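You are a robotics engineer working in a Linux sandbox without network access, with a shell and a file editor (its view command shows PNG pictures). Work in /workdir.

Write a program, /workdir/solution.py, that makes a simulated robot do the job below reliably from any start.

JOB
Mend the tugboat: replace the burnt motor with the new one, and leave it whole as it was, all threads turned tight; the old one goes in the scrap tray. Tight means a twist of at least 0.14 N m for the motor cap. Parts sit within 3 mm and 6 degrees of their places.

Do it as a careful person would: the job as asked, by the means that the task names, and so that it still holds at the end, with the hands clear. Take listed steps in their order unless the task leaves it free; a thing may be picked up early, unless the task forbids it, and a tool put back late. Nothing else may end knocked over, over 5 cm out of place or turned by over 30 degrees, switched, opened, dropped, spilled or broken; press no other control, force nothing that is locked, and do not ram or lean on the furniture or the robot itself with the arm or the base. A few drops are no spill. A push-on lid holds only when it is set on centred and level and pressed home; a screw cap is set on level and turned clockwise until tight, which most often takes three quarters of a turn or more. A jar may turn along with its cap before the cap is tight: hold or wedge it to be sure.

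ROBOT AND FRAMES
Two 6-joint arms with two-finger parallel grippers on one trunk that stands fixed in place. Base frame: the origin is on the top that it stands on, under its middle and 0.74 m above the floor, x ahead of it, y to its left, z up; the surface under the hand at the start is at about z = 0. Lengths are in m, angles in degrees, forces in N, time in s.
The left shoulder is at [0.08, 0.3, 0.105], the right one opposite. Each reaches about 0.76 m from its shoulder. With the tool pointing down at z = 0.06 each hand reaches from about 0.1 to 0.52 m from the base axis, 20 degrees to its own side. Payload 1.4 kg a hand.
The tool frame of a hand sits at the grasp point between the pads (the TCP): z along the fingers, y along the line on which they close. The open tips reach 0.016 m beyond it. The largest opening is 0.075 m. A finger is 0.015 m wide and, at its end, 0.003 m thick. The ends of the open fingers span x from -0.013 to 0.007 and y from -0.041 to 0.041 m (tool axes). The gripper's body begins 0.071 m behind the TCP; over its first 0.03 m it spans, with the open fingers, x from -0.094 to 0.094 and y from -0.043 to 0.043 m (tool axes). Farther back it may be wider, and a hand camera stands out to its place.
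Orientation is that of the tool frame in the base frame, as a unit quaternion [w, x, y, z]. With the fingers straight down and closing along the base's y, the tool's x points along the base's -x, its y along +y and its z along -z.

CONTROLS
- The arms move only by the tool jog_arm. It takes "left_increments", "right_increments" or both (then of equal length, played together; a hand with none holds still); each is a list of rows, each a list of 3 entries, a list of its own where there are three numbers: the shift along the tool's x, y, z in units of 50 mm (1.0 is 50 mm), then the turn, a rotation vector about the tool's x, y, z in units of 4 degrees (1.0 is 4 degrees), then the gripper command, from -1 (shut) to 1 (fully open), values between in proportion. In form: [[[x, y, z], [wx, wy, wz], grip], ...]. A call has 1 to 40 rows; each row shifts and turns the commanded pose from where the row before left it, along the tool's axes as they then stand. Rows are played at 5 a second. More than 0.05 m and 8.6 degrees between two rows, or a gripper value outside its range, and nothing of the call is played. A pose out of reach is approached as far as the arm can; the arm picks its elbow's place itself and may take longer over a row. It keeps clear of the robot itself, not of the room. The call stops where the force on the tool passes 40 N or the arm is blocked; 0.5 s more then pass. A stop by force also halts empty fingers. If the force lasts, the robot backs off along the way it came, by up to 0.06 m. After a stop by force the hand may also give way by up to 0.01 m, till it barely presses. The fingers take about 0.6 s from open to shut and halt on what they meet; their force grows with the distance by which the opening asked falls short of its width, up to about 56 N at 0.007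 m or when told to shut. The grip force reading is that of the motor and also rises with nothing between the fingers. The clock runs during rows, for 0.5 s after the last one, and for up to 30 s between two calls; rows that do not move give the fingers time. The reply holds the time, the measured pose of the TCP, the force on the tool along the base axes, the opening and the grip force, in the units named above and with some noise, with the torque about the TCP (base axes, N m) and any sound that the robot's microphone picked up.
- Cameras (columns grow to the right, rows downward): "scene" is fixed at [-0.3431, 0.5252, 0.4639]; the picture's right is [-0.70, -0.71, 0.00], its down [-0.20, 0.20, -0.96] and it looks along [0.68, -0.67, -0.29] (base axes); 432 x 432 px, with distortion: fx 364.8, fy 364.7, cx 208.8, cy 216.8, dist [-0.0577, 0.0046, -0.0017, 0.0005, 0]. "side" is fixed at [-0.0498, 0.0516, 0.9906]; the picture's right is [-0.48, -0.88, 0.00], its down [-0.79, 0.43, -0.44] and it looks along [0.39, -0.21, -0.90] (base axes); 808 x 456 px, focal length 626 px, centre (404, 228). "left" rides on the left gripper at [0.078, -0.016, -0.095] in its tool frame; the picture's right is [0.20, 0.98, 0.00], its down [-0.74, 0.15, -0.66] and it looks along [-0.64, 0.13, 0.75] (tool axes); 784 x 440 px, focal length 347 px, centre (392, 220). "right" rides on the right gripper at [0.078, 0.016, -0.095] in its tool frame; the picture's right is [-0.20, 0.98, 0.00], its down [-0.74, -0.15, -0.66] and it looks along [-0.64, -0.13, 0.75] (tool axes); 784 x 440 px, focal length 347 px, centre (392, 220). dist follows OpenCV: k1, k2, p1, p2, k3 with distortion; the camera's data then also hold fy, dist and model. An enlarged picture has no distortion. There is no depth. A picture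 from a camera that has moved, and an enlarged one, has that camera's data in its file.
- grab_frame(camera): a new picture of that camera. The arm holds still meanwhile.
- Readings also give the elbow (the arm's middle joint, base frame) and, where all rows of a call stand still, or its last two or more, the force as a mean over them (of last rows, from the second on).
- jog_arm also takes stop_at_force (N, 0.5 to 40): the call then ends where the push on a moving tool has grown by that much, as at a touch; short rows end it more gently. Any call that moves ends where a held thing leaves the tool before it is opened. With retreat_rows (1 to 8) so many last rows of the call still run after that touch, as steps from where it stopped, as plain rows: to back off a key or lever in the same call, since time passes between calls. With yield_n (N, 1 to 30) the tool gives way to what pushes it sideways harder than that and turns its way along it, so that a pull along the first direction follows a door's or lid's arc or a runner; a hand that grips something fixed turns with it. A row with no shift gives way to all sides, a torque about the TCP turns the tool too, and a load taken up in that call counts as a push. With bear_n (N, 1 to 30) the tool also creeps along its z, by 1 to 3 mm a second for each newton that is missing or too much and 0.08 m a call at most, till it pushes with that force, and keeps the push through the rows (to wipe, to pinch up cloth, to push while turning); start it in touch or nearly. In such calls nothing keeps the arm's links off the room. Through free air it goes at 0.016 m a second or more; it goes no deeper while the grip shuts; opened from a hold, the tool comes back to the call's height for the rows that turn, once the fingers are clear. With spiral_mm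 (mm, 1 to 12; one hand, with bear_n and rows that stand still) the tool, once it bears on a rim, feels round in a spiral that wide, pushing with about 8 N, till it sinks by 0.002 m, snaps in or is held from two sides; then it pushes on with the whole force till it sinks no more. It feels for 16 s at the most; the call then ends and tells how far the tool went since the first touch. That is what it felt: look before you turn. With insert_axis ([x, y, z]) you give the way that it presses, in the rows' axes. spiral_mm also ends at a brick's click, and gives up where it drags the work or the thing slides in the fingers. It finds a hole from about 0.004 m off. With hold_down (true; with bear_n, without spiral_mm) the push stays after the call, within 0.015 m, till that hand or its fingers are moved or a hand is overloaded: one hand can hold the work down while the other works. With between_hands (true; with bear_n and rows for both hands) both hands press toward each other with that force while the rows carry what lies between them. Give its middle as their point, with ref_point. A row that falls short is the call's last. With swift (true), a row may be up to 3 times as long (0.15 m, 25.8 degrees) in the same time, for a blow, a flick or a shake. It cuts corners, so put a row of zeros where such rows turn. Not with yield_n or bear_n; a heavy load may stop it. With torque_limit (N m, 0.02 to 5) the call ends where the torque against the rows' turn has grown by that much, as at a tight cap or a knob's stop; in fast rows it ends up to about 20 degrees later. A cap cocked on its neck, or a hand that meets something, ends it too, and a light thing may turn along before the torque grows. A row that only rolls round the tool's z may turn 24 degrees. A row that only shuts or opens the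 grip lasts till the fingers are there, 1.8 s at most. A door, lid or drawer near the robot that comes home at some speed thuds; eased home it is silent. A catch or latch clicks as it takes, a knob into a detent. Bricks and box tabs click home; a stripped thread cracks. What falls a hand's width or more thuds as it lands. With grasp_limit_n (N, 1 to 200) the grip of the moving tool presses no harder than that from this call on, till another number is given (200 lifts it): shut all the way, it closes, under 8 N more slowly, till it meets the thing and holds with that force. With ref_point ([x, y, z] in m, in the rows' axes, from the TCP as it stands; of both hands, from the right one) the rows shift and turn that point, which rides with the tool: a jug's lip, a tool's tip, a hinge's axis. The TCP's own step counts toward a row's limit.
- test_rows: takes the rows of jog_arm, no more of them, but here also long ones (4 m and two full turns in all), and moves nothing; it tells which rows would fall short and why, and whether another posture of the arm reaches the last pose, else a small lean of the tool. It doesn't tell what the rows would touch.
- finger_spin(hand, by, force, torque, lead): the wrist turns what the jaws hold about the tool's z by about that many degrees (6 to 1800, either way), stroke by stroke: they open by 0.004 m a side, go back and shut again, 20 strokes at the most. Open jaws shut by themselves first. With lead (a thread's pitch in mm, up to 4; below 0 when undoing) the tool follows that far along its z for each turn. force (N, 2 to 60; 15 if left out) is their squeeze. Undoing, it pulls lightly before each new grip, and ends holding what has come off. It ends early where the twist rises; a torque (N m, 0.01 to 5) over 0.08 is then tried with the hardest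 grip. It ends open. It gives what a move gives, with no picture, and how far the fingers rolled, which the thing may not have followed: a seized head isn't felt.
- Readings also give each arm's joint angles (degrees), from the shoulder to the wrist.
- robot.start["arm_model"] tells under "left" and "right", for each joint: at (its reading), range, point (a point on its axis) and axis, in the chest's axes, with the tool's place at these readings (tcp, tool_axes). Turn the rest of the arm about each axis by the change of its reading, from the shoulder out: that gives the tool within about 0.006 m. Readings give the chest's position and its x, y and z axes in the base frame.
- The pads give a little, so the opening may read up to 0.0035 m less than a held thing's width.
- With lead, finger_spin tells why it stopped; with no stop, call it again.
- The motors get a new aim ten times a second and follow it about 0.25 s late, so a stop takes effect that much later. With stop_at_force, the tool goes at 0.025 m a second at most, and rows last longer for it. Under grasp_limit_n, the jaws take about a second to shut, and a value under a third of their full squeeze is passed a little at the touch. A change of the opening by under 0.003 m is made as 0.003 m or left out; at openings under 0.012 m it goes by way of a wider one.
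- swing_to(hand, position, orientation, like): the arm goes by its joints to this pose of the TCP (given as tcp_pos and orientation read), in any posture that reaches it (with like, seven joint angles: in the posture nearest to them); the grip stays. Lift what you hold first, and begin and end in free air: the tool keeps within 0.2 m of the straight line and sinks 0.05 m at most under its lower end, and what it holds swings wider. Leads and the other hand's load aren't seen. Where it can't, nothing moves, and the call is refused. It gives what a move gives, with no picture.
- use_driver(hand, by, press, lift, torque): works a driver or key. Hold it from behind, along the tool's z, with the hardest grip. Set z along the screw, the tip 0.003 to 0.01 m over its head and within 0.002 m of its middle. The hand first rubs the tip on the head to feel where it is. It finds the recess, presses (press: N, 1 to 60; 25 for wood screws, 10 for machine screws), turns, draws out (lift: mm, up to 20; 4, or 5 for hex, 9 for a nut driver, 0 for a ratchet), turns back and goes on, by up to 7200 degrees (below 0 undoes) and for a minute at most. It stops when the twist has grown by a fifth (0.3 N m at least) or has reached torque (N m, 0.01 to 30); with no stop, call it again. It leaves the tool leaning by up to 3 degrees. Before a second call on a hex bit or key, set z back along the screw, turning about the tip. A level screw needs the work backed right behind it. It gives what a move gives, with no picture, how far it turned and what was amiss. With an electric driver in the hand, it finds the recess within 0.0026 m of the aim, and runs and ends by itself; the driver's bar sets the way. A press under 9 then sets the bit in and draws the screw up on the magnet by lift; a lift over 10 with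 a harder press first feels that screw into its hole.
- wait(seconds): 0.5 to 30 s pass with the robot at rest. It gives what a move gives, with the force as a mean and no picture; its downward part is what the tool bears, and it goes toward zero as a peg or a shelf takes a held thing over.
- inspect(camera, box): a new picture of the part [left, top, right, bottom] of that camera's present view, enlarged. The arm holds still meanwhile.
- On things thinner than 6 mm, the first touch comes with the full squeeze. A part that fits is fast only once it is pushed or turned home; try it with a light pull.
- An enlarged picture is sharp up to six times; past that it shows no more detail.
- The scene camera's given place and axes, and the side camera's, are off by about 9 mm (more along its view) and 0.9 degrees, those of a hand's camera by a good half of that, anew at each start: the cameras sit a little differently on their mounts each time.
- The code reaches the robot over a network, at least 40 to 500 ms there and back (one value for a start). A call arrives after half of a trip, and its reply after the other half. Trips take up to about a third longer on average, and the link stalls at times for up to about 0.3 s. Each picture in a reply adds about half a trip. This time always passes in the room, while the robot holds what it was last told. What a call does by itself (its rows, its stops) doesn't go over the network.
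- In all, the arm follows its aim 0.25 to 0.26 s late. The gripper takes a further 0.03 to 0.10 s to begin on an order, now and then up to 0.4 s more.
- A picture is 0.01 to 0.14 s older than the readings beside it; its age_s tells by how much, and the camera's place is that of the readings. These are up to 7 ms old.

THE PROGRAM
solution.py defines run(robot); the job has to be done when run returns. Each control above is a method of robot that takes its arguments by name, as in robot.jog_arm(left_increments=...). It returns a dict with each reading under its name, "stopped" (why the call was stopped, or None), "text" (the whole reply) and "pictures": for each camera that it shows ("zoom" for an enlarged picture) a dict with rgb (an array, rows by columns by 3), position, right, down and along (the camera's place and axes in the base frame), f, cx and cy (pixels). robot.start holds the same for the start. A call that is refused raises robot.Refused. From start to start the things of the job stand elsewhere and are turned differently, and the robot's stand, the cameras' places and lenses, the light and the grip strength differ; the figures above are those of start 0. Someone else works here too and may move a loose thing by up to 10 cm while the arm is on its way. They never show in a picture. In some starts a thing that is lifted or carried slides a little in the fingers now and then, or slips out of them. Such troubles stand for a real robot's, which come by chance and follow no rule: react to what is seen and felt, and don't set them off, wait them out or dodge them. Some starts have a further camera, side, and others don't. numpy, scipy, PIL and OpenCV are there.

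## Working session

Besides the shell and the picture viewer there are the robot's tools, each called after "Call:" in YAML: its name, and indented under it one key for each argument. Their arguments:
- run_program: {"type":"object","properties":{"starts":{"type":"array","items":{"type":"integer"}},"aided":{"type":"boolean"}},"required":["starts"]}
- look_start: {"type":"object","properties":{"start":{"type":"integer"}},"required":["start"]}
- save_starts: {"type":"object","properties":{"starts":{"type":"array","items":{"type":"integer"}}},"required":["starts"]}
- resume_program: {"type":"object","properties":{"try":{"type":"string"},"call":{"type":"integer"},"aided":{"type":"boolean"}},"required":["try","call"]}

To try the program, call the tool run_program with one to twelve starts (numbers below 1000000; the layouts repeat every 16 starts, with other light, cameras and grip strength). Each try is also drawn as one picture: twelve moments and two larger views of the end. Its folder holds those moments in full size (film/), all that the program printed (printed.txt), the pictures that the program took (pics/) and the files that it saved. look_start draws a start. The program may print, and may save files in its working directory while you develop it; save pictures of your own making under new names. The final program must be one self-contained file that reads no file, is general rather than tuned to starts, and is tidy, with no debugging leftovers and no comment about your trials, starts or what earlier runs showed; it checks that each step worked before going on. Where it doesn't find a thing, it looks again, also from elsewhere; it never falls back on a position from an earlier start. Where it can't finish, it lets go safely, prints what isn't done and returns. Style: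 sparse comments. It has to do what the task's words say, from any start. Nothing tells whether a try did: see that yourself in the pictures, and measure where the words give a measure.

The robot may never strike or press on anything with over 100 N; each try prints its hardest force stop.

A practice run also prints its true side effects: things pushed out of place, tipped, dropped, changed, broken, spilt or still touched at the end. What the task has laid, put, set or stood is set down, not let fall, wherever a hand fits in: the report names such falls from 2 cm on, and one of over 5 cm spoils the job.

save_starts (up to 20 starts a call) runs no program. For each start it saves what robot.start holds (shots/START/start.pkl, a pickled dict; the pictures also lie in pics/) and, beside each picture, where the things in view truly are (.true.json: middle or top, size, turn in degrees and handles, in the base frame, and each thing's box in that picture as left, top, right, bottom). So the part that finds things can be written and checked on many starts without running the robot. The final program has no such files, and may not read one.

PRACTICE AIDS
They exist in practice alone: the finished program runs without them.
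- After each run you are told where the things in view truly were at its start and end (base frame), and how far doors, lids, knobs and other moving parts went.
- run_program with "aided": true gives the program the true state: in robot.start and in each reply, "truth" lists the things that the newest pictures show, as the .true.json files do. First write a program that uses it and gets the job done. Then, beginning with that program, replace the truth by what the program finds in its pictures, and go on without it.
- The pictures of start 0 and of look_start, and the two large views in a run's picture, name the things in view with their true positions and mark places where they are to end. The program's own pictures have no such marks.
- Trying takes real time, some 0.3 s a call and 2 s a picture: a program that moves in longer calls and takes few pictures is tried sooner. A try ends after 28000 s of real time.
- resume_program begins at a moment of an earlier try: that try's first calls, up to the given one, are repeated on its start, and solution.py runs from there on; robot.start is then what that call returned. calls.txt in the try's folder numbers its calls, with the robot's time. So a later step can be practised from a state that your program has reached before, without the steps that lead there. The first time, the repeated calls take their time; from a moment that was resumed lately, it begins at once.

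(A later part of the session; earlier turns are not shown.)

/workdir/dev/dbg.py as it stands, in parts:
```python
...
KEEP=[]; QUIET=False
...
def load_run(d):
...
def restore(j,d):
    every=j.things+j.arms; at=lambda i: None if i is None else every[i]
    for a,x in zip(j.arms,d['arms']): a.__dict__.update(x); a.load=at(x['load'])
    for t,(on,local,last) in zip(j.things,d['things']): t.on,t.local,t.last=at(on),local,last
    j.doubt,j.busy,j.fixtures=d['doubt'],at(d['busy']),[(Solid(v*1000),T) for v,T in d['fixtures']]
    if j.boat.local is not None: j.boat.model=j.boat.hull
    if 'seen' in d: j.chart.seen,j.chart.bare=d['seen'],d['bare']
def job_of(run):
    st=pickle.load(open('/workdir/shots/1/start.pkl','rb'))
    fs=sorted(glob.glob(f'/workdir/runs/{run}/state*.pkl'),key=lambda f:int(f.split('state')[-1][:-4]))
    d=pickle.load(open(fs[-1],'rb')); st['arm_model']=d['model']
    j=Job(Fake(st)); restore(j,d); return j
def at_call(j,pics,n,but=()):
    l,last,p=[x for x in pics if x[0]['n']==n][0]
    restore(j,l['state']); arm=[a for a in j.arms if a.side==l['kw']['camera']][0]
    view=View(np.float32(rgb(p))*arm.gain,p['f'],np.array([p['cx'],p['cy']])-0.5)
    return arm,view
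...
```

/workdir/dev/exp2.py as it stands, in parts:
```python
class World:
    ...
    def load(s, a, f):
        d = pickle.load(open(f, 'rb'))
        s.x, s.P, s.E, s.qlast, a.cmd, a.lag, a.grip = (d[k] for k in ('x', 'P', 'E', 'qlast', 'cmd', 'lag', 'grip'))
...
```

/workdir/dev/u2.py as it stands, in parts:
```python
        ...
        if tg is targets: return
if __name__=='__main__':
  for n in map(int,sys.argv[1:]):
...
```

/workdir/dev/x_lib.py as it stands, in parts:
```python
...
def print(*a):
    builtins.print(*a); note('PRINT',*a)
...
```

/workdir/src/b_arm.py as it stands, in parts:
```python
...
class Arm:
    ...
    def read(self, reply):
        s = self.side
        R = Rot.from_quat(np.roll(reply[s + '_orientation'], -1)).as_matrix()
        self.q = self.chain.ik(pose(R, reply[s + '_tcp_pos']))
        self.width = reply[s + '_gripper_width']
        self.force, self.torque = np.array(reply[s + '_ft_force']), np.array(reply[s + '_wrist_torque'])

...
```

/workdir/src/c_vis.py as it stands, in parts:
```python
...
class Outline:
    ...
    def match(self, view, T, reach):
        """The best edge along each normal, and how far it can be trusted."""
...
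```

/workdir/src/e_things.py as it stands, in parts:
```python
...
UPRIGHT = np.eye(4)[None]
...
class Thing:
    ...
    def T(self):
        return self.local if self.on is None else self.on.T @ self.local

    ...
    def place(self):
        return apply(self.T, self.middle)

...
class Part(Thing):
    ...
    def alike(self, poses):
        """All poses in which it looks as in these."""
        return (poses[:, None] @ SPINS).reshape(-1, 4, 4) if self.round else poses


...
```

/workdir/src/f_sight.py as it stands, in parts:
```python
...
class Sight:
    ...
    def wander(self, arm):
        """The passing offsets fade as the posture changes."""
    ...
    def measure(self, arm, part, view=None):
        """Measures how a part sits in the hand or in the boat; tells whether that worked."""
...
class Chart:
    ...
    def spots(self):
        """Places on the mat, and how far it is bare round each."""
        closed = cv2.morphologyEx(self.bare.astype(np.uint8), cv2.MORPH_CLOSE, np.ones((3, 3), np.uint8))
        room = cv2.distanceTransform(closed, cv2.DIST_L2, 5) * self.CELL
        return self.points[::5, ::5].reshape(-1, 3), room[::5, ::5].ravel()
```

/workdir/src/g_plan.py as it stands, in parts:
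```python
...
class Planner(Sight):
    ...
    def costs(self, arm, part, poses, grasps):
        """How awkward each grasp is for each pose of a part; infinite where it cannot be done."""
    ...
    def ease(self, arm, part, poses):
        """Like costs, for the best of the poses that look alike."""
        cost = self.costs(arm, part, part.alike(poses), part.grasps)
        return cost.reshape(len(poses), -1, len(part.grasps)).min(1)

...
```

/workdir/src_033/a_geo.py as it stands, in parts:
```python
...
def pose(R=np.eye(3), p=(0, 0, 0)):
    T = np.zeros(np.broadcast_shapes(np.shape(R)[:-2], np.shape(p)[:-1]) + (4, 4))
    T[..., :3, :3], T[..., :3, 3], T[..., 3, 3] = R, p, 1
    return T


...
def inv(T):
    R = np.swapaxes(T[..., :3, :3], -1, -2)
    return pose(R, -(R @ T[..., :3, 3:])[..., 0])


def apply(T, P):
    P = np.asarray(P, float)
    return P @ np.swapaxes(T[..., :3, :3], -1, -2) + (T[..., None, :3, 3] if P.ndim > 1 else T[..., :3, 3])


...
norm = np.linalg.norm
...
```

```bash
cd /workdir; cat dev/v4.py dev/dbg.py dev/ed.py dev/o.sh; ls runs | tail -30
```

```text
import sys; exec(open('/workdir/dev/dbg.py').read())
ims=[]
for spec in sys.argv[1:]:
    run,name,ns=spec.split(':'); j=job_of(run); log,pics=load_run(run)
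    for n in map(int,ns.split(',')):
        arm,view=at_call(j,pics,n); j.wander(arm); part=getattr(j,name); KEEP.clear()
        if part.on is None: j.see(arm,part,0.003,view)
        else: j.measure(arm,part,view)
        o=draw(KEEP[-1],784); ims.append(o[:,130:654] if o.shape[1]>600 else o)
sheet(ims,3)
import json,pickle,glob,os,time,warnings
KEEP=[]; QUIET=False
def note(*a,keep=None):
    if keep is not None: KEEP.append(keep); del KEEP[:-400]
    elif not QUIET: print(*a)
for _n in sorted(glob.glob('/workdir/src/[a-y]_*.py')): exec(compile(open(_n).read(),_n,'exec'))
from PIL import Image
np.set_printoptions(precision=2,suppress=True,linewidth=200,legacy='1.25')
warnings.simplefilter('ignore')
def load_run(d):
    d=d if os.path.isdir(d) else '/workdir/runs/'+d
    log=pickle.load(open(d+'/log.pkl','rb'))
    files=sorted((f for f in glob.glob(d+'/pics/*.png') if not os.path.basename(f).startswith('000')),key=lambda f:int(os.path.basename(f).split('_')[0]))
    n=sum(len(l['r']['pictures']) for l in log); files=files[-n:]
    out=[];last=None;k=0
    for l in log:
        if 'left_tcp_pos' in l['r']: last=l['r']
        for c,p in l['r']['pictures'].items():
            p=dict(p); p['file']=files[k]; k+=1
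            out.append((l,last,p))
    return log,out
def rgb(p): return np.array(Image.open(p['file']).convert('RGB'))
def paint(view,scale=1):
    o=(np.clip(view.img/np.percentile(view.img,99),0,1)**0.8*255).astype('uint8')
    return cv2.resize(o,None,fx=scale,fy=scale,interpolation=cv2.INTER_CUBIC)
def draw(k,width=None):
    fit,view,outline,good=k; scale=(width or view.size[0])/view.size[0]; o=paint(view,scale)
    for p,g in zip(view.pixels(apply(fit.T,outline.points)),good):
        cv2.circle(o,tuple(((p+0.5)*scale*16-8).astype(int)),16,(0,255,0) if g else (255,0,255),-1,cv2.LINE_AA,4)
    return o
def wire(o,view,scene,scale=1,col=(0,255,255)):
    for s,T in scene:
        P=apply(T,s.v)
        if P[:,2].min()<0.001: continue
        hull=cv2.convexHull(((view.pixels(P)+0.5)*scale-0.5).astype('f4'))
        cv2.polylines(o,[(hull*16).astype('i4')],True,col,1,cv2.LINE_AA,4)
def sheet(ims,cols,out='/tmp/a.png'):
    h=max(i.shape[0] for i in ims);w=max(i.shape[1] for i in ims)
    M=np.zeros((h*((len(ims)+cols-1)//cols),w*cols,3),'uint8')
    for k,i in enumerate(ims): M[h*(k//cols):h*(k//cols)+i.shape[0],w*(k%cols):w*(k%cols)+i.shape[1]]=i
    Image.fromarray(M).save(out)
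def truth(n):
    out={}
    for f in glob.glob(f'/workdir/shots/{n}/pics/*.true.json'):
        for t in json.load(open(f))['things']: out[t['name']]=t
    return out
class Fake:
    def __init__(s,start): s.start=start; s.Refused=Exception
def restore(j,d):
    every=j.things+j.arms; at=lambda i: None if i is None else every[i]
    for a,x in zip(j.arms,d['arms']): a.__dict__.update(x); a.load=at(x['load'])
    for t,(on,local,last) in zip(j.things,d['things']): t.on,t.local,t.last=at(on),local,last
    j.doubt,j.busy,j.fixtures=d['doubt'],at(d['busy']),[(Solid(v*1000),T) for v,T in d['fixtures']]
    if j.boat.local is not None: j.boat.model=j.boat.hull
    if 'seen' in d: j.chart.seen,j.chart.bare=d['seen'],d['bare']
def job_of(run):
    st=pickle.load(open('/workdir/shots/1/start.pkl','rb'))
    fs=sorted(glob.glob(f'/workdir/runs/{run}/state*.pkl'),key=lambda f:int(f.split('state')[-1][:-4]))
    d=pickle.load(open(fs[-1],'rb')); st['arm_model']=d['model']
    j=Job(Fake(st)); restore(j,d); return j
def at_call(j,pics,n,but=()):
    l,last,p=[x for x in pics if x[0]['n']==n][0]
    restore(j,l['state']); arm=[a for a in j.arms if a.side==l['kw']['camera']][0]
    view=View(np.float32(rgb(p))*arm.gain,p['f'],np.array([p['cx'],p['cy']])-0.5)
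    return arm,view
def plot(series,w=520,h=380,title=''):
    o=np.full((h,w,3),255,'uint8'); X=np.concatenate([s[0] for s in series]); Y=np.concatenate([s[1] for s in series])
    x0,x1,y0,y1=X.min(),X.max()+1e-9,Y.min(),Y.max()+1e-9
    px=lambda x,y:(int(35+(x-x0)/(x1-x0)*(w-45)),int(h-20-(y-y0)/(y1-y0)*(h-40)))
    for lo,hi,ax in((x0,x1,0),(y0,y1,1)):
        st=10**np.floor(np.log10((hi-lo)/3)); st*=5 if (hi-lo)/st>20 else 2 if (hi-lo)/st>10 else 1
        for t in np.arange(np.ceil(lo/st),hi/st)*st:
            a,b=(px(t,y0),px(t,y1)) if ax==0 else (px(x0,t),px(x1,t)); cv2.line(o,a,b,(220,220,220),1)
            cv2.putText(o,f'{t:.3g}',(a[0]-10,h-5) if ax==0 else (0,a[1]+4),0,0.35,(0,0,0),1,cv2.LINE_AA)
    for k,s in enumerate(series):
        col=[(0,0,200),(220,0,0),(0,150,0),(200,120,0),(150,0,150),(0,150,150)][k%6]; P=[px(x,y) for x,y in zip(*s[:2])]
        for p in P: cv2.circle(o,p,2,col,-1,cv2.LINE_AA)
        if len(s)>2: cv2.polylines(o,[np.array(P)],False,col,1,cv2.LINE_AA)
    cv2.putText(o,title,(45,14),0,0.5,(0,0,0),1,cv2.LINE_AA); return o
def sub(f,a,b,count=1):
    p='/workdir/src/'+f; s=open(p).read()
    assert s.count(a)>=1,('missing',f,a[:60])
    assert count!=1 or s.count(a)==1,('many',f,a[:60])
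    open(p,'w').write(s.replace(a,b))
def block(f,a,b,new):
    """replace from a up to (not including) b"""
    p='/workdir/src/'+f; s=open(p).read(); i=s.index(a); k=s.index(b,i+1) if b else len(s)
    open(p,'w').write(s[:i]+new+s[k:])
#!/bin/bash
# o.sh run [grep pattern]
sed -E 's/array\(//g; s/\]\)/]/g; s/ +/ /g; s/\[ /[/g; s/np.float[0-9]*//g' /workdir/runs/$1/out.txt | grep -E "${2:-.}" | cut -c1-${W:-190}
030_start2
030_start4
030_start7
031_start0
031_start3
031_start6
031_start7
032_start3
032_start6
033_start32
033_start35
033_start38
033_start39
034_start48
034_start49
034_start52
034_start53
034_start56
034_start58
034_start61
035_start3
036_start3
037_start64
037_start66
037_start68
037_start73
037_start75
037_start76
037_start77
037_start78
```

```bash
cd /workdir; for r in runs/03[3-7]*; do grep -H "measure" $r/out.txt 2>/dev/null | awk '{ if ($4<0.62) print }' | cut -c1-200; done | head -60
```

```text
runs/033_start35/out.txt:[282] measure cap 0.6 81 [-0.5  0.2  0.2  2.9 14.8 -2.3] TRUE 282 [0.395, 0.089, 0.083] 1 [0.068, 0.098]
runs/034_start52/out.txt:[162] measure cap 0.57 96 [ 0.3  0.3 -0.7 -3.7 58.3  0.1] TRUE 162 [0.404, -0.004, 0.109] 2 [0.094, 0.125]
runs/034_start53/out.txt:[257] measure cap 0.61 105 [ 0.7 -0.3 -0.5 -5.8 -9.  -0.7] TRUE 257 [0.349, 0.038, 0.084] 1 [0.069, 0.099]
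runs/034_start56/out.txt:[333] measure cap 0.59 127 [-1.4 -0.3  0.2  2.  -6.6 -2.7] TRUE 333 [0.247, 0.04, 0.072] 0 [0.058, 0.087]
runs/034_start58/out.txt:[317] measure cap 0.6 82 [ 0.4  0.  -0.7 -5.8 14.5 -0.5] TRUE 317 [0.346, 0.039, 0.088] 1 [0.073, 0.103]
runs/037_start68/out.txt:[155] measure cap 0.59 96 [-0.4  0.  -0.9 -3.8  7.6 -4.5] TRUE 155 [0.402, -0.002, 0.114] 2 [0.098, 0.129]
runs/037_start73/out.txt:[92] measure cap 0.59 127 [ -2.2  -0.2  -0.1  23.  -62.5  -2. ] TRUE 92 [0.347, 0.04, 0.073] 0 [0.058, 0.087]
runs/037_start75/out.txt:[115] measure cap 0.6 127 [-1.1  0.  -0.1  2.5  6.7  3.1] TRUE 115 [0.397, -0.01, 0.073] 0 [0.059, 0.088]
runs/037_start75/out.txt:[414] measure cabin 0.19 76 [  3.8  -1.    0.9 -11.8 -75.3  -1.2] TRUE 414 [0.263, -0.073, 0.082] 21 [0.035, 0.13]
runs/037_start75/out.txt:[417] measure cabin 0.2 79 [ -4.7   0.9  -2.  -16.  -37.7   8.3] TRUE 417 [0.396, -0.007, 0.131] 21 [0.084, 0.179]
runs/037_start75/out.txt:[420] measure cabin 0.18 72 [  3.9   0.1   0.7  -0.5 -76.9   9.9] TRUE 420 [0.396, -0.008, 0.132] 22 [0.084, 0.179]
runs/037_start75/out.txt:[423] measure cabin 0.21 79 [ -4.2   0.6   0.1 -19.  -75.5   8.5] TRUE 423 [0.396, -0.007, 0.131] 21 [0.084, 0.178]
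runs/037_start75/out.txt:[426] measure cabin 0.22 85 [ -2.5   0.2   0.    2.2 -64.6   7.5] TRUE 426 [0.396, -0.004, 0.13] 17 [0.084, 0.176]
runs/037_start76/out.txt:[135] measure cap 0.61 94 [ 0.2  0.4  1.  12.1 30.3 -5.9] TRUE 135 [0.396, 0.092, 0.111] 0 [0.096, 0.125]
runs/037_start76/out.txt:[220] measure cap 0.61 91 [-0.3  0.6  0.6 17.7 28.7 -7.3] TRUE 220 [0.259, 0.17, 0.053] 1 [0.038, 0.068]
runs/037_start76/out.txt:[232] measure cap 0.61 101 [-0.7  0.2  0.2  6.7 24.8 -4.8] TRUE 232 [0.397, 0.09, 0.077] 0 [0.062, 0.091]
```

```bash
cd /workdir; python3 - <<'E'
import re,glob,numpy as np
for r in sorted(glob.glob('runs/03[1-7]_*')):
    try: L=open(r+'/out.txt').read().split('\n')
    except: continue
    out=[];prev=''
    for l in L:
        m=re.match(r'\[(\d+)\] measure (\D+) ([\d.]+) (\d+) \[(.*?)\](.*)',l)
        if m:
            x=np.array(m[5].split(),float)
            if abs(x[[0,2]]).max()>2.0 or abs(x[4])>70:
                t=re.findall(r'\] (\d+) \[',m[6])
                out.append(f'{m[1]}:{m[2][:5]} s{m[3]} dx{x[0]} dz{x[2]} ry{x[4]/17.45:.0f} tilt{t[0] if t else ""} after {prev}')
        if l: prev=l.split()[1]
    print(r[5:], *out[:7], sep='\n     ')
E
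```

```text
031_start0
031_start3
     209:cap s0.73 dx1.8 dz2.8 ry-2 tilt3 after clasp
     301:cap s0.72 dx-2.2 dz0.2 ry-3 tilt0 after see
     388:cabin s0.86 dx0.1 dz-2.0 ry4 tilt4 after see
031_start6
     333:cap s0.72 dx-2.9 dz-0.4 ry0 tilt0 after clasp
031_start7
     48:cap s0.86 dx-2.3 dz1.7 ry-1 tilt0 after see
     235:burnt s0.88 dx2.5 dz-1.1 ry1 tilt1 after clasp
032_start3
032_start6
033_start32
033_start35
     258:cap s0.7 dx-2.8 dz0.2 ry1 tilt0 after clasp
033_start38
     306:cap s0.62 dx-0.0 dz-2.7 ry-0 tilt0 after see
033_start39
     173:new m s0.83 dx2.3 dz-1.9 ry-4 tilt89 after see
     192:new m s0.74 dx-0.7 dz0.7 ry6 tilt90 after clasp
     195:new m s0.63 dx1.7 dz-0.7 ry-6 tilt5 after see
     198:new m s0.68 dx-1.5 dz3.5 ry-2 tilt1 after see
     217:new m s0.39 dx-0.2 dz5.0 ry-0 tilt0 after see
034_start48
     243:new m s0.48 dx2.1 dz-2.0 ry4 tilt2 after see
     298:new m s0.71 dx2.0 dz-2.6 ry-1 tilt3 after see
     304:new m s0.51 dx1.7 dz-1.6 ry4 tilt1 after see
     343:new m s0.93 dx-1.6 dz0.8 ry7 tilt4 after see
     386:new m s0.87 dx-1.4 dz0.3 ry10 tilt6 after see
     447:new m s0.72 dx-1.1 dz0.4 ry5 tilt94 after unseen
     477:new m s0.71 dx1.8 dz-2.3 ry-2 tilt3 after see
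034_start49
     168:new m s0.62 dx-1.0 dz2.8 ry-3 tilt90 after clasp
     171:new m s0.9 dx1.2 dz-3.6 ry3 tilt4 after see
     308:cap s0.73 dx-2.3 dz0.9 ry-2 tilt0 after see
034_start52
034_start53
     213:new m s0.5 dx2.6 dz-3.7 ry1 tilt0 after see
     254:cap s0.66 dx2.1 dz-0.9 ry-3 tilt2 after see
034_start56
     216:new m s0.85 dx0.3 dz-2.1 ry1 tilt0 after see
034_start58
     177:new m s0.69 dx1.8 dz-2.1 ry-1 tilt1 after see
     198:new m s0.82 dx-3.9 dz1.9 ry20 tilt18 after see
     204:new m s0.77 dx-1.5 dz0.4 ry10 tilt6 after see
     246:new m s0.71 dx-2.1 dz2.8 ry1 tilt4 after see
     252:new m s0.85 dx0.5 dz-0.9 ry-4 tilt6 after see
     408:cap s0.8 dx-2.3 dz0.3 ry-3 tilt0 after seeTraceback (most recent call last):
  File "<stdin>", line 13, in <module>
IndexError: list index out of range
```

```bash
cd /workdir; python3 dev/v4.py 037_start75:cabin:414,417 037_start77:new:188 | cut -c1-150; ls runs/037_start75; cat runs/037_start75/printed.txt | head -30
```

```text
measure cabin 0.19 76 [  3.8  -1.    0.9 -11.8 -75.3  -1.2]
measure cabin 0.2 79 [ -4.7   0.9  -2.  -16.  -37.7   8.3]
measure new motor 0.57 80 [  0.9  -0.4  -3.6   7.3 113.6   1.4]
calls.txt
film
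film.png
log.pkl
out.txt
pics
printed.txt
solution.py
state0.pkl
state176.pkl
state184.pkl
state208.pkl
state256.pkl
state26.pkl
state293.pkl
state402.pkl
state469.pkl
state62.pkl
Trying again: the arm was stopped on its way.
The tugboat is mended.
```

View /tmp/a.png

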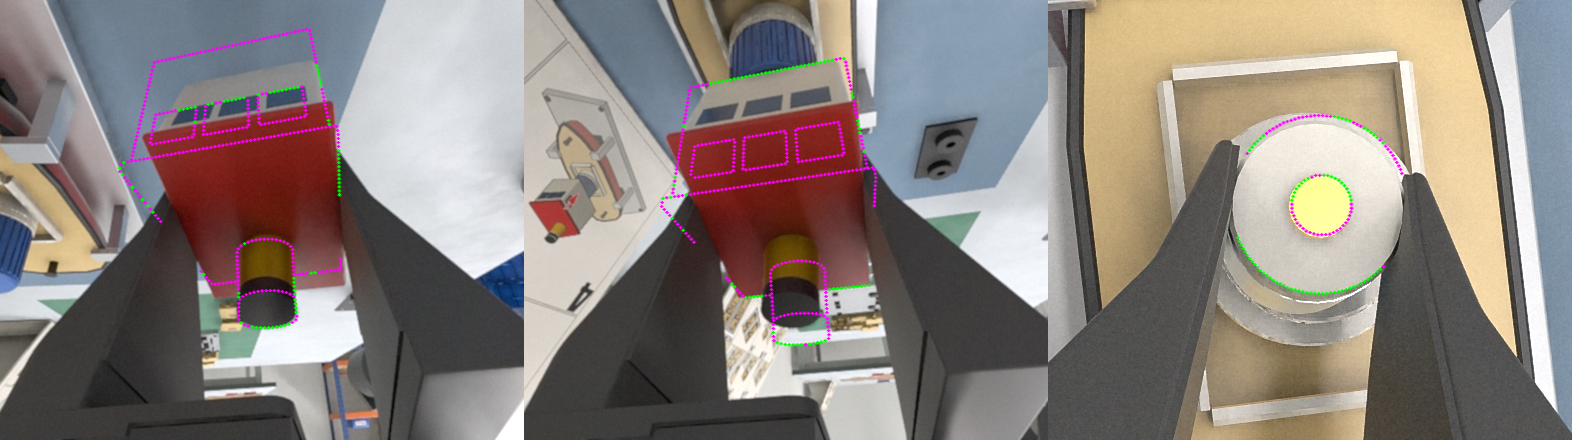

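```bash
cd /workdir; W=200 dev/o.sh 037_start75 | awk -F'[][]' '$2>=402' | head -60
```

```text
[402] measure cap 0.77 167 [0.5 0.5 0.3 1.4 10.5 -3.2] TRUE 402 [0.397, -0.01, 0.071] 0 [0.056, 0.085]
[402] seated cap 0.45406942999005884 TRUE 402 [0.397, -0.01, 0.071] 0 [0.056, 0.085]
[402] STEP put the cabin back
[402] real 661 cpu 56
[402] choose cabin right 0 6 1.1 0.3 1
[405] see cabin 0.98 275 [-2.3 1.4 -0.4 -0.1 -3.1 3. ]
[407] see cabin 0.97 309 [0.4 0.3 0.1 0.6 1.4 -2.1]
[407] steer cabin [1.12 0.25 1.69] 0.4
[409] see cabin 0.81 340 [-1.3 0.1 -0.3 0.3 1.1 3.8]
[409] steer cabin [0.12 1.43 0.51] 0.5
[411] see cabin 0.8 343 [0.3 -0.1 0. -1.3 -0.6 -0.2]
[411] steer cabin [0.18 -0.17 0.64] 0.2
[412] clasp cabin 0.0524 0.0542 TRUE 412 [0.266, -0.076, 0.036] 0 [0.0, 0.072]
[414] measure cabin 0.19 76 [3.8 -1. 0.9 -11.8 -75.3 -1.2] TRUE 414 [0.263, -0.073, 0.082] 21 [0.035, 0.13]
[414] target cabin 1.0 [397.47 -15.58 43.94]
[416] see boat 0.79 152 [-0.5 -0.3 0. -0. 0.9 5.1]
[417] measure cabin 0.2 79 [-4.7 0.9 -2. -16. -37.7 8.3] TRUE 417 [0.396, -0.007, 0.131] 21 [0.084, 0.179]
[419] see boat 0.83 153 [-0.1 -0.5 -0.5 -1.7 -0.1 1.5]
[420] measure cabin 0.18 72 [3.9 0.1 0.7 -0.5 -76.9 9.9] TRUE 420 [0.396, -0.008, 0.132] 22 [0.084, 0.179]
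[420] steer cabin [0.88 0.62 -11.22] 1.1
[422] see boat 0.84 152 [0.3 0.5 -0.6 -0. -0.5 -0.5]
[423] measure cabin 0.21 79 [-4.2 0.6 0.1 -19. -75.5 8.5] TRUE 423 [0.396, -0.007, 0.131] 21 [0.084, 0.178]
[423] steer cabin [1.1 0.01 -10.9 ] 1.2
[425] see boat 0.84 149 [1. 0.7 -0.7 0.1 -1.8 -1.1]
[426] measure cabin 0.22 85 [-2.5 0.2 0. 2.2 -64.6 7.5] TRUE 426 [0.396, -0.004, 0.13] 17 [0.084, 0.176]
[426] steer cabin [0.91 -3.38 -9.28] 1.5
[428] see boat 0.75 145 [0.4 0.3 -0.6 -2.7 0.7 -3.1]
[429] measure cabin 0.8 315 [1.3 0.2 1.7 -27.7 27.8 4.4] TRUE 429 [0.394, -0.01, 0.092] 2 [0.055, 0.13]
[429] steer cabin [3.15 -0.69 -2.88] 2.1
[430] robot: heard: snap | stops so far: 1, the hardest at 40 N | stopped in row 6 (right hand): the force on the tool passed its limit at 40 N (the readings are from after the stop); the commanded po
[430] PRINT Trying again: the arm was stopped on its way.
[431] miss [-0. -2.36 -2.29 1.89 -0. 0. ]
[431] target cabin 0.7 [397.48 -15.59 43.94]
[432] robot: heard: pop | stops so far: 1, the hardest at 40 N
[432] miss [-0.07 2.26 2.51 -1.84 -0.17 -0. ]
[433] see boat 0.86 102 [0.7 -0.1 1. 0.4 0.6 -1.3]
[434] measure cabin 0.76 291 [0.3 -0.2 1.8 27.6 -45.1 -8.1] TRUE 434 [0.397, -0.01, 0.158] 6 [0.118, 0.199]
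[436] see boat 0.86 179 [-0.5 -0.8 -0.1 -1.2 0.5 2.9]
[437] measure cabin 0.81 314 [-0. 0. -0. -0.1 -1.2 -0.4] TRUE 437 [0.396, -0.013, 0.121] 0 [0.085, 0.157]
[437] steer cabin [1. 1.94 4.48] 0.7
[439] see boat 0.82 167 [-0.6 -0.6 0.2 -0.2 0.6 2.8]
[440] measure cabin 0.83 321 [0. 0. -0.1 -0.8 -0.1 -0. ] TRUE 440 [0.398, -0.012, 0.124] 0 [0.088, 0.16]
[440] steer cabin [-0.34 1.13 1.79] 0.2
[442] see boat 0.88 152 [-0.6 0.1 0.5 0.3 1.9 -1.1]
[443] measure cabin 0.78 299 [-0.1 -0.1 0.3 1.7 1.7 1.1] TRUE 443 [0.399, -0.01, 0.088] 0 [0.052, 0.125]
[443] steer cabin [-1.43 -1.31 1.39] 0.3
[445] see boat 0.88 149 [0.2 0. -0.1 -1.2 0.5 -0.2]
[446] measure cabin 0.8 309 [0. 0.1 -0.1 0.7 -0.1 0.4] TRUE 446 [0.397, -0.01, 0.09] 0 [0.054, 0.126]
[446] steer cabin [0.24 -0.64 0.18] 0.2
[448] see boat 0.87 150 [-0.6 -0.4 -0.9 -0.4 -1.4 -0.2]
[449] measure cabin 0.79 305 [0. -0. -0. -1.3 -1.3 -1. ] TRUE 449 [0.398, -0.012, 0.085] 1 [0.048, 0.121]
[449] insert cabin [0. 0.] [1.32 0.57] 3.8 [2.5 -0.1 6.6] TRUE 449 [0.398, -0.012, 0.085] 1 [0.048, 0.121]
[451] see boat 0.86 149 [-0.1 0.1 -0.2 0.1 -0.4 -0.5]
[452] measure cabin 0.79 304 [-0. -0. 0. -0.1 -0.3 -0.1] TRUE 452 [0.398, -0.012, 0.085] 1 [0.048, 0.121]
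[452] insert cabin lowered 3.8 [5.3 2.6 9.5] TRUE 452 [0.398, -0.012, 0.085] 1 [0.048, 0.121]
[454] see boat 0.86 147 [0.1 -0. 0.4 -0.5 0.6 0.4]
[455] measure cabin 0.79 305 [0. 0. -0. -0.8 -0.4 -0.4] TRUE 455 [0.398, -0.01, 0.084] 1 [0.048, 0.121]
[455] insert cabin [-0.92 -0.4 ] [-0.81 0.46] 3.4 [1. -0.7 2.2] TRUE 455 [0.398, -0.01, 0.084] 1 [0.048, 0.121]
[457] see boat 0.86 157 [-0.1 0. -0.4 -0.2 -0.6 0.2]
[458] measure cabin 0.77 266 [0.1 0.1 -0.1 -5.1 3.6 -3.1] TRUE 458 [0.397, -0.01, 0.081] 0 [0.045, 0.118]
```

```bash
cd /workdir; cat > dev/w1.py <<'E'
import sys; exec(open('/workdir/dev/dbg.py').read())
leans=np.r_[-45,-30,-15,0,15,30,45,52,60,75,90,105,120,-52,-60,-75,-90,-105,-120,999,999]
for run in sys.argv[1:]:
    j=job_of(run)
    for f in glob.glob(f'/workdir/runs/{run}/state*.pkl'):
        d=pickle.load(open(f,'rb'))
        if d['step']=='put the new motor in': break
    restore(j,d); part=j.new
    targets,extra=j.targets(part,j.boat)
    here=part.alike(part.T[None])
    print(run,'axis',part.T[:3,2],'at',part.place)
    for arm in j.arms:
        take=j.costs(arm,part,here,part.grasps).min(0); give=j.ease(arm,part,targets)[0]
        stops,det=j.spots(part,UPRIGHT,10); st=(j.ease(arm,part,stops)+det[:,None]).min(0)
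        print('  ',arm.side,' '.join(f'{l}:{a:.1f}+{b:.1f}({c:.1f})' for l,a,b,c in zip(leans,take,give,st) if a<30))
E
python3 dev/w1.py 037_start64 034_start49 033_start39 034_start58 037_start77 037_start78 037_start66 037_start68
```

```text
037_start64 axis [ 0.75  0.66 -0.  ] at [0.33 0.01 0.01]
   right -105:0.7+inf(inf) -120:1.0+inf(inf) 999:0.8+inf(inf) 999:0.9+inf(inf)
   left 75:0.9+inf(inf) 90:1.1+inf(inf) -105:0.9+inf(inf) 999:0.7+inf(inf)
034_start49 axis [-0.8 -0.6 -0. ] at [ 0.14 -0.    0.01]
   right 52:8.5+2.6(inf) 60:8.3+inf(inf) 75:7.2+inf(inf) 90:0.9+inf(inf) 105:1.3+inf(inf) 999:11.5+inf(inf) 999:1.2+inf(inf)
   left 75:2.1+inf(inf) 90:1.0+inf(inf) 105:1.1+inf(inf) 120:2.7+inf(inf) -105:5.1+inf(inf) -120:0.9+inf(inf) 999:1.1+inf(inf)
033_start39 axis [ 1.    0.01 -0.01] at [0.4  0.02 0.01]
   right 999:1.8+inf(inf)
   left 999:1.8+inf(inf)
034_start58 axis [0.1 1.  0. ] at [0.36 0.19 0.01]
   right 
   left 45:1.3+1.6(9.2) 52:1.0+7.1(inf) 60:0.9+inf(inf) 75:0.9+inf(inf) 90:1.6+inf(inf) -60:1.7+1.1(inf) -75:0.8+inf(inf) -90:0.8+inf(inf) -105:1.1+inf(inf) 999:0.9+inf(inf)
037_start77 axis [-1.   -0.03  0.  ] at [0.29 0.11 0.01]
   right 45:4.1+1.2(9.3) 52:0.9+1.4(inf) 60:0.8+1.9(inf) 75:1.1+inf(inf) -60:1.9+1.0(inf) -75:1.5+inf(inf) -90:2.9+inf(inf) 999:1.0+inf(inf)
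   left 45:1.1+1.2(9.3) 52:0.9+1.5(inf) 60:0.8+2.3(inf) 75:0.9+inf(inf) 90:9.5+inf(inf) -60:3.0+1.1(inf) 999:1.0+inf(inf)
037_start78 axis [-0.98 -0.21 -0.01] at [ 0.2  -0.15  0.01]
   right 45:7.7+1.2(9.7) 52:3.7+1.4(inf) 60:1.1+1.9(inf) 75:1.0+inf(inf) 999:1.9+inf(inf) 999:1.2+inf(inf)
   left 75:4.4+inf(inf) -90:5.2+inf(inf) -105:1.5+inf(inf) 999:1.2+inf(inf)
037_start66 axis [-0. -0.  1.] at [0.08 0.11 0.02]
   right -45:0.8+0.8(1.3) -30:0.4+0.7(1.2) -15:0.4+1.1(1.1) 0:0.5+inf(0.9) 15:0.9+1.2(1.2) 30:6.3+1.1(1.3) 45:12.2+1.7(10.1) -52:3.1+1.0(1.5)
   left -45:0.8+0.9(1.2) -30:0.4+0.8(1.1) -15:0.3+0.7(1.1) 0:0.4+0.9(1.2) 15:0.6+0.9(1.0) 30:0.9+1.0(1.4) 45:12.0+1.2(10.3) -52:1.2+1.1(1.5)
037_start68 axis [-0. -0.  1.] at [0.16 0.2  0.02]
   right -45:1.1+0.8(0.5) -30:1.3+0.7(0.3) 15:1.7+1.0(0.3) 30:1.1+1.0(0.4) -52:1.1+0.9(0.7)
   left -30:6.8+0.7(0.3) -15:4.4+0.8(0.3) 0:0.8+2.3(0.4) 15:0.6+1.0(0.4) 30:1.2+1.1(0.5) 45:6.6+1.3(9.4)
```

```bash
cd /workdir; python3 - <<'E'
exec(open('/workdir/dev/dbg.py').read())
log,pics=load_run('037_start77')
l=[x for x in log if x['n']==188][0]
for t in l['r']['truth']: print(t)
E
W=210 dev/o.sh 037_start77 | awk -F'[][]' '$2>=160 && $2<=215' | grep -v "see boat"
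```

```text
{'name': 'new motor', 'centre': [0.4, 0.092, 0.079], 'size': [0.024, 0.024, 0.035], 'yaw': 175.0, 'tilt': 3, 'foot_top_z': [0.061, 0.098]}
{'name': 'boat cabin', 'centre': [0.444, 0.272, 0.036], 'size': [0.074, 0.054, 0.072], 'yaw': -43.0, 'tilt': 0, 'foot_top_z': [0.0, 0.072]}
{'name': 'scrap tray', 'top': [0.33, -0.098, 0.004], 'size': [0.088, 0.068], 'yaw': -90.0}
{'name': 'leaflet', 'centre': [0.607, 0.167, 0.133], 'size': [0.42, 0.193, 0.265], 'yaw': -94.0, 'tilt': 0, 'foot_top_z': [0.0, 0.265]}
{'name': 'motor stand', 'centre': [0.277, 0.25, 0.006], 'size': [0.072, 0.04, 0.012], 'yaw': -90.0, 'tilt': 0, 'foot_top_z': [0.0, 0.012]}
{'name': 'scrap tray', 'centre': [0.33, -0.098, 0.011], 'size': [0.1, 0.08, 0.022], 'yaw': -90.0, 'tilt': 0, 'foot_top_z': [0.0, 0.022]}
{'name': 'drive cover', 'centre': [0.267, 0.44, 0.006], 'size': [0.056, 0.037, 0.012], 'yaw': -87.0, 'tilt': 0, 'foot_top_z': [0.0, 0.013]}
{'name': 'drive link', 'centre': [0.424, 0.482, 0.017], 'size': [0.028, 0.019, 0.003], 'yaw': -90.0, 'tilt': 0, 'foot_top_z': [0.015, 0.018]}
{'name': 'push pin', 'centre': [0.457, 0.481, 0.017], 'size': [0.008, 0.008, 0.013], 'yaw': -90.0, 'tilt': 0, 'foot_top_z': [0.01, 0.023]}
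{'name': 'drive motor', 'centre': [0.344, 0.48, 0.008], 'size': [0.02, 0.037, 0.015], 'yaw': -94.0, 'tilt': 0, 'foot_top_z': [0.0, 0.015]}
{'name': 'link stand', 'centre': [0.437, 0.508, 0.009], 'size': [0.104, 0.068, 0.018], 'yaw': -90.0, 'tilt': 0, 'foot_top_z': [0.0, 0.018]}
{'name': 'drive link', 'centre': [0.424, 0.536, 0.017], 'size': [0.028, 0.019, 0.003], 'yaw': -90.0, 'tilt': 0, 'foot_top_z': [0.015, 0.018]}
{'name': 'push pin', 'centre': [0.457, 0.535, 0.017], 'size': [0.008, 0.008, 0.013], 'yaw': -90.0, 'tilt': 0, 'foot_top_z': [0.01, 0.023]}
[161] see burnt motor 0.81 165 [-0.3 1.8 2. -1.6 6.1 -1.9]
[161] STEP put the new motor in
[161] real 283 cpu 28
[161] choose new motor left 0 6 2.2 1.1 1
[164] see new motor 0.8 207 [2.4 -2.4 -0.5 -2.3 -13. 7.1]
[166] see new motor 0.75 184 [0.4 0.3 -1.7 2.9 3.8 1.5]
[166] steer new motor [0.2 -1.52 2.34] 0.8
[168] see new motor 0.68 155 [0.2 -0.3 -1.1 -1.3 3.8 -1. ]
[168] steer new motor [1.38 -1.59 0.21] 0.3
[170] see new motor 0.66 153 [-0.1 -0.5 0.3 -6.1 -1.9 0.5]
[170] steer new motor [0.49 -0.07 -0.35] 0.3
[171] clasp new motor 0.0224 0.0241 TRUE 171 [0.301, 0.113, 0.012] 90 [-0.002, 0.026]
[173] measure new motor 0.58 89 [-2.2 0.6 2.8 -6.9 90.6 1.4] TRUE 173 [0.302, 0.113, 0.046] 90 [0.031, 0.06]
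[173] target new motor 1.7 [388.78 85.98 45.39]
[176] measure new motor 0.62 99 [0.1 -0.1 -0. -9.2 -4.5 -10. ] TRUE 176 [0.401, 0.092, 0.107] 5 [0.088, 0.126]
[179] measure new motor 0.59 95 [0.1 -0. 0.1 -2.7 -10.4 -2.5] TRUE 179 [0.398, 0.091, 0.092] 5 [0.073, 0.111]
[179] steer new motor [0.35 0.59 1.31] 0.6
[182] measure new motor 0.71 116 [-1.1 0.4 3.2 2.8 -31.6 5.8] TRUE 182 [0.398, 0.091, 0.085] 5 [0.067, 0.104]
[182] steer new motor [1.29 0.54 3.02] 2.0
[185] measure new motor 0.66 110 [-0.1 0.1 -0. 2.9 3.5 0.1] TRUE 185 [0.398, 0.093, 0.089] 3 [0.07, 0.107]
[185] steer new motor [0.67 -0.61 -0.11] 0.3
[188] measure new motor 0.58 82 [0.9 -0.4 -3.6 7.2 112.7 1.2] TRUE 188 [0.4, 0.092, 0.079] 3 [0.061, 0.098]
[188] insert new motor [0. 0.] [3.06 1.41] 13.3 [0.4 -1.4 3. ] TRUE 188 [0.4, 0.092, 0.079] 3 [0.061, 0.098]
[191] measure new motor 0.74 98 [-1.9 0.2 2.9 -10.4 -39.1 -5.4] TRUE 191 [0.399, 0.095, 0.077] 9 [0.058, 0.097]
[191] insert new motor [-2.1 -0.99] [-3.98 0.35] 7.0 [-0.4 -1.3 3. ] TRUE 191 [0.399, 0.095, 0.077] 9 [0.058, 0.097]
[194] measure new motor 0.74 99 [-0. -0. 0.4 -5.7 -16.5 -4.2] TRUE 194 [0.399, 0.092, 0.077] 8 [0.057, 0.096]
[194] insert new motor lowered 5.7 [0.1 -1. 3.7] TRUE 194 [0.399, 0.092, 0.077] 8 [0.057, 0.096]
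[198] measure new motor 0.32 61 [3.3 -0.9 11.4 24. 86.4 0.4] TRUE 198 [0.395, 0.088, 0.072] 48 [0.048, 0.097]
[198] seated new motor [0.48 0.57 5.73 18.12 -24.86 -5.16] TRUE 198 [0.395, 0.088, 0.072] 48 [0.048, 0.097]
[198] PRINT Trying again: the new motor is not in its seat.
[199] choose new motor left 17 1 1.2 0.5 1
[203] measure new motor 0.3 49 [0.5 0.3 -9.4 -0.3 21.9 -0.2] TRUE 203 [0.395, 0.088, 0.072] 48 [0.048, 0.097]
[206] measure new motor 0.23 38 [0.6 0.1 -6.6 4.1 21.4 -0.2] TRUE 206 [0.395, 0.088, 0.072] 48 [0.048, 0.097]
[206] steer new motor [2.07 0.32 -0.07] 0.5
[209] measure new motor 0.24 59 [0.9 -0.1 8.5 11.2 12.7 0.4] TRUE 209 [0.395, 0.088, 0.072] 49 [0.048, 0.097]
[209] steer new motor [-0.39 1.56 0.26] 0.6
[212] measure new motor 0.25 62 [0.8 0.2 9. 2.5 18.2 -0.3] TRUE 212 [0.395, 0.088, 0.072] 49 [0.048, 0.097]
[212] steer new motor [-1.56 1.25 -1.83] 0.6
[215] measure new motor 0.27 54 [0.5 -0.3 5.8 4.9 8.1 -0.2] TRUE 215 [0.395, 0.088, 0.072] 49 [0.048, 0.097]
[215] steer new motor [0.08 0.98 -0.83] 0.1
```

```bash
cd /workdir; cat > dev/w2.py <<'E'
# replay of the in-hand measurements against the truth
import sys,re; exec(open('/workdir/dev/dbg.py').read()); QUIET=True
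NAMES={'new':('new motor',0.0176),'old':('burnt motor',0.0176),'cap':('motor cap',0.0145),'cabin':('boat cabin',0.036)}
def carries(run,name):
    j=job_of(run); log,pics=load_run(run); part=getattr(j,name); k=j.things.index(part)
    txt=open(f'/workdir/runs/{run}/out.txt').read()
    ns=[int(n) for n in re.findall(r'\[(\d+)\] measure '+part.name,txt)]
    by={l['n']:l for l in log}; out=[]; last=None
    for n in ns:
        on=by[n]['state']['things'][k][0]
        if on is not None and on>=6:
            if last is None or n-last>6 : out.append([])
            out[-1].append(n); last=n
        else: last=None
    return j,log,pics,by,part,out
def bench(run,name,verbose=True):
    j,log,pics,by,part,cs=carries(run,name); tn,zc=NAMES[name]; res=[]
    for c in cs:
        local=None; row=[]
        for n in c:
            arm,view=at_call(j,pics,n); j.wander(arm)
            if local is None: local=part.local; part.gripped=local; first=True
            part.local=local; ok=j.measure(arm,part,view); local=part.local
            t=[t for t in by[n]['r'].get('truth',[]) if t['name']==tn]
            fit=KEEP[-1][0] if KEEP else None
            if t:
                t=t[0]; T=inv(pose(j.boat.T[:3,:3]))@part.T
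                tilt=np.degrees(np.arccos(np.clip(T[2,2],-1,1)))
                z=apply(inv(j.boat.T)@part.T,[0,0,zc])[2]
                near=norm(part.place[:2]-j.boat.T[:2,3])<0.02
                row.append((n,ok,tilt-t['tilt'],(z-t['centre'][2])*1e3,near))
        res+=row
        if verbose: print(run,name,' '.join(f'{n}{"" if ok else "X"}:{a:.0f}/{z:.0f}' for n,ok,a,z,near in row[:14]))
    return res
if __name__=='__main__':
    allr=[]
    for run in sys.argv[2:]: allr+=bench(run,sys.argv[1])
    A=np.array(allr,float); A=A[A[:,4]>0]
    print('n',len(A),'ok',A[:,1].mean().round(3),'tilt rms',np.sqrt((A[:,2]**2).mean()).round(2),'z rms',np.sqrt((A[:,3]**2).mean()).round(2),'>3deg',(abs(A[:,2])>3).sum(),'>2.5mm',(abs(A[:,3])>2.5).sum())
E
R=$(cd runs; ls -d 033_* 034_* 037_*); time python3 dev/w2.py new $R
```

```text
033_start35 new 212:0/3 215:-0/1 218:-1/1 221:0/1 224:-1/1 227:-1/1 230:-1/1 233:-1/1 236:1/1
033_start38 new 191:1/1 194:1/1 197:-0/1 200:-1/1 203:-1/1 206:-1/0 209:0/1 212:0/1 215:0/0 218:0/1
033_start39 new 170:-0/0 173:0/2
033_start39 new 192:-6/-1 195:1/-1 198:2/-5 201:-3/-5 204:-3/-4 207:-3/-5 210:-1/-5 213:-0/-4
034_start48 new 180:3/3 183X:2/3
034_start48 new 207:3/4 210:-1/1 213:-1/0 216:-1/0 219:-1/1 222:-1/-0 225:-1/0 228:-1/-0 231:-1/-0 234:-1/-0 237:1/0 240:1/-0 243X:-1/-0 246:-1/-0
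034_start48 new 462:1/1 465:3/0 468:-2/0 471:-1/1 474:1/0 477:-1/-0 480X:-1/0 483:-0/-1 486X:-1/-0 489:-0/-0 492:-1/-0 495:-1/0 498:-1/-0 501:-0/-0
034_start49 new 168:4/1 171:-1/-0 174:-1/-0 177:-1/-0 180:-1/-1 183:-0/-1 186:-1/-1 189:-1/0 192:-1/-0
034_start53 new 186:-0/3 189:0/1 192:1/1 195:-1/1 198:-1/1 201:-1/1 204:-1/1 207:0/1 210:-1/0 213X:1/1 216:-0/0 219:0/1
034_start56 new 191:-0/3 194:1/1 197:0/0 200:-1/0 203:-1/1 206:0/1 209:2/0 212:-1/1
034_start58 new 174:-0/-0 177:-1/0 180:-0/1 183:0/0 186:-0/-0 189:3/0 192:-1/0 195X:-12/-1 198:-1/-0 201:2/-1 204:2/-1 209:1/1
034_start58 new 228:3/1 231:-1/-0 234:-2/-0 237:-0/0 240:-1/-1 243:2/-1 246:-1/-1 249:-2/-0 252:-1/-0 255:-1/-0 258:-1/0 261:-1/0
037_start64 new 175X:0/2 178X:0/2
037_start64 new 232:4/-0 235:-1/-0 238:-0/-1 241:-1/-0 244:-1/-0 247:-0/-1 250:1/0 253:1/-0
037_start66 new 159:-0/2 162:-1/1 165:0/0 168:-1/1 171:-1/0 174:-0/1
037_start68 new 201:1/3 204:-0/-0 207:-1/-0 210:-1/-1 213:-1/-1 216:0/-1 219:0/1
037_start73 new 172:1/1 175:1/1 178:0/1 181:0/1 184:0/1 187:0/1 190:-1/1
037_start75 new 228:1/1 231:0/1 234:-1/1 237:-1/1 240:-0/1 243:-0/1 246:-1/1 249:0/1 252:0/0
037_start76 new 188:1/2 191:-0/1 194:0/1 197:-1/0 200:-1/1 203:0/1 206:0/1
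037_start77 new 173:-5/-1 176:-5/-4 179:-4/-4 182:-3/-7 185:-3/-8 188:4/-3 191:-7/-7 194:-7/-8
037_start77 new 218:-1/2 221:0/1 224:-1/1 227:-1/1 230:-0/1 233:-1/1 236:-0/1 239:-0/1 242X:-1/1 245:-1/1 248:-1/1 251:-0/1 254:-1/1 257:-1/1
037_start78 new 167:1/1 170:-0/-0 173:-1/0 176:-1/-0 179:0/-0 182:-0/-1 185:0/-1 188:-1/-1
n 230 ok 0.887 tilt rms 1.7 z rms 1.49 >3deg 15 >2.5mm 13
real	0m28.553s
user	0m26.311s
sys	0m2.076s
```

```bash
cd /workdir; python3 - <<'E'
import re,glob,pickle,numpy as np,collections
D=collections.defaultdict(list)
for r in sorted(glob.glob('runs/03[347]_*')):
    try: txt=open(r+'/out.txt').read(); by={l['n']:l for l in pickle.load(open(r+'/log.pkl','rb'))}
    except Exception as e: continue
    for m in re.finditer(r'\[(\d+)\] measure (\D+) ([\d.]+) (\d+) ',txt):
        k={'cabin':2,'cap':3,'burnt motor':4,'new motor':5}[m[2]]
        on=by[int(m[1])]['state']['things'][k][0]
        D[m[2],'boat' if on==0 else 'hand'].append((float(m[3]),int(m[4]),r[5:]+':'+m[1]))
    for m in re.finditer(r'\[(\d+)\] (?:see|unseen) (\D+) ([\d.]+) (\d+)',txt): D[m[2],'see'].append((float(m[3]),int(m[4]),r[5:]+':'+m[1]))
for k,v in sorted(D.items()):
    a=np.array([x[:2] for x in v]); print(k,len(v),np.percentile(a[:,0],[0,1,5,50,95]).round(2),np.percentile(a[:,1],[0,5,50]).round(), [(x[0],x[2]) for x in sorted(v)[:8] if x[0]<0.55])
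E
```

```text
('boat', 'see') 1396 [0.   0.   0.66 0.83 0.96] [  0.  80. 383.] [(0.0, '033_start35:157'), (0.0, '033_start39:125'), (0.0, '034_start48:182'), (0.0, '034_start48:688'), (0.0, '034_start48:691'), (0.0, '034_start48:694'), (0.0, '034_start48:697'), (0.0, '034_start48:700')]
('burnt motor', 'boat') 76 [0.65 0.66 0.69 0.74 0.9 ] [81. 84. 90.] []
('burnt motor', 'hand') 34 [0.81 0.81 0.81 0.92 0.96] [134. 141. 151.] []
('burnt motor', 'see') 17 [0.71 0.71 0.73 0.78 0.85] [144. 149. 159.] []
('cabin', 'boat') 97 [0.76 0.82 0.86 0.97 1.  ] [160. 215. 239.] []
('cabin', 'hand') 144 [0.18 0.19 0.77 0.86 0.95] [ 72. 202. 252.] [(0.18, '037_start75:420'), (0.19, '037_start75:414'), (0.2, '037_start75:417'), (0.21, '037_start75:423'), (0.22, '037_start75:426')]
('cabin', 'see') 75 [0.   0.18 0.81 0.97 1.  ] [  0. 222. 264.] [(0.0, '034_start48:672'), (0.25, '033_start39:384')]
('cap', 'boat') 582 [0.59 0.62 0.64 0.75 0.94] [ 41. 132. 158.] []
('cap', 'hand') 179 [0.57 0.6  0.62 0.7  0.8 ] [ 78.  92. 105.] []
('cap', 'see') 84 [0.   0.01 0.6  0.7  0.78] [  0.  89. 146.] [(0.0, '037_start68:226'), (0.01, '034_start58:268')]
('new motor', 'boat') 22 [0.23 0.23 0.24 0.84 0.92] [ 38.  49. 146.] [(0.23, '037_start77:206'), (0.24, '037_start77:209'), (0.25, '037_start77:212'), (0.27, '037_start77:215'), (0.3, '037_start77:203'), (0.32, '037_start77:198'), (0.39, '033_start39:217')]
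('new motor', 'hand') 256 [0.   0.   0.   0.77 0.93] [  0.   0. 136.] [(0.0, '034_start48:389'), (0.0, '034_start48:392'), (0.0, '034_start48:395'), (0.0, '034_start48:398'), (0.0, '034_start48:401'), (0.0, '034_start48:404'), (0.0, '034_start48:407'), (0.0, '034_start48:410')]
('new motor', 'see') 180 [0.   0.27 0.6  0.78 0.92] [  0. 118. 191.] [(0.0, '034_start52:328'), (0.24, '034_start52:209'), (0.28, '034_start52:270'), (0.44, '037_start64:216'), (0.46, '037_start64:197'), (0.54, '037_start64:214'), (0.54, '037_start64:195'), (0.54, '037_start64:229')]
('tray', 'see') 35 [0.77 0.78 0.81 0.89 0.95] [ 46.  76. 118.] []
```

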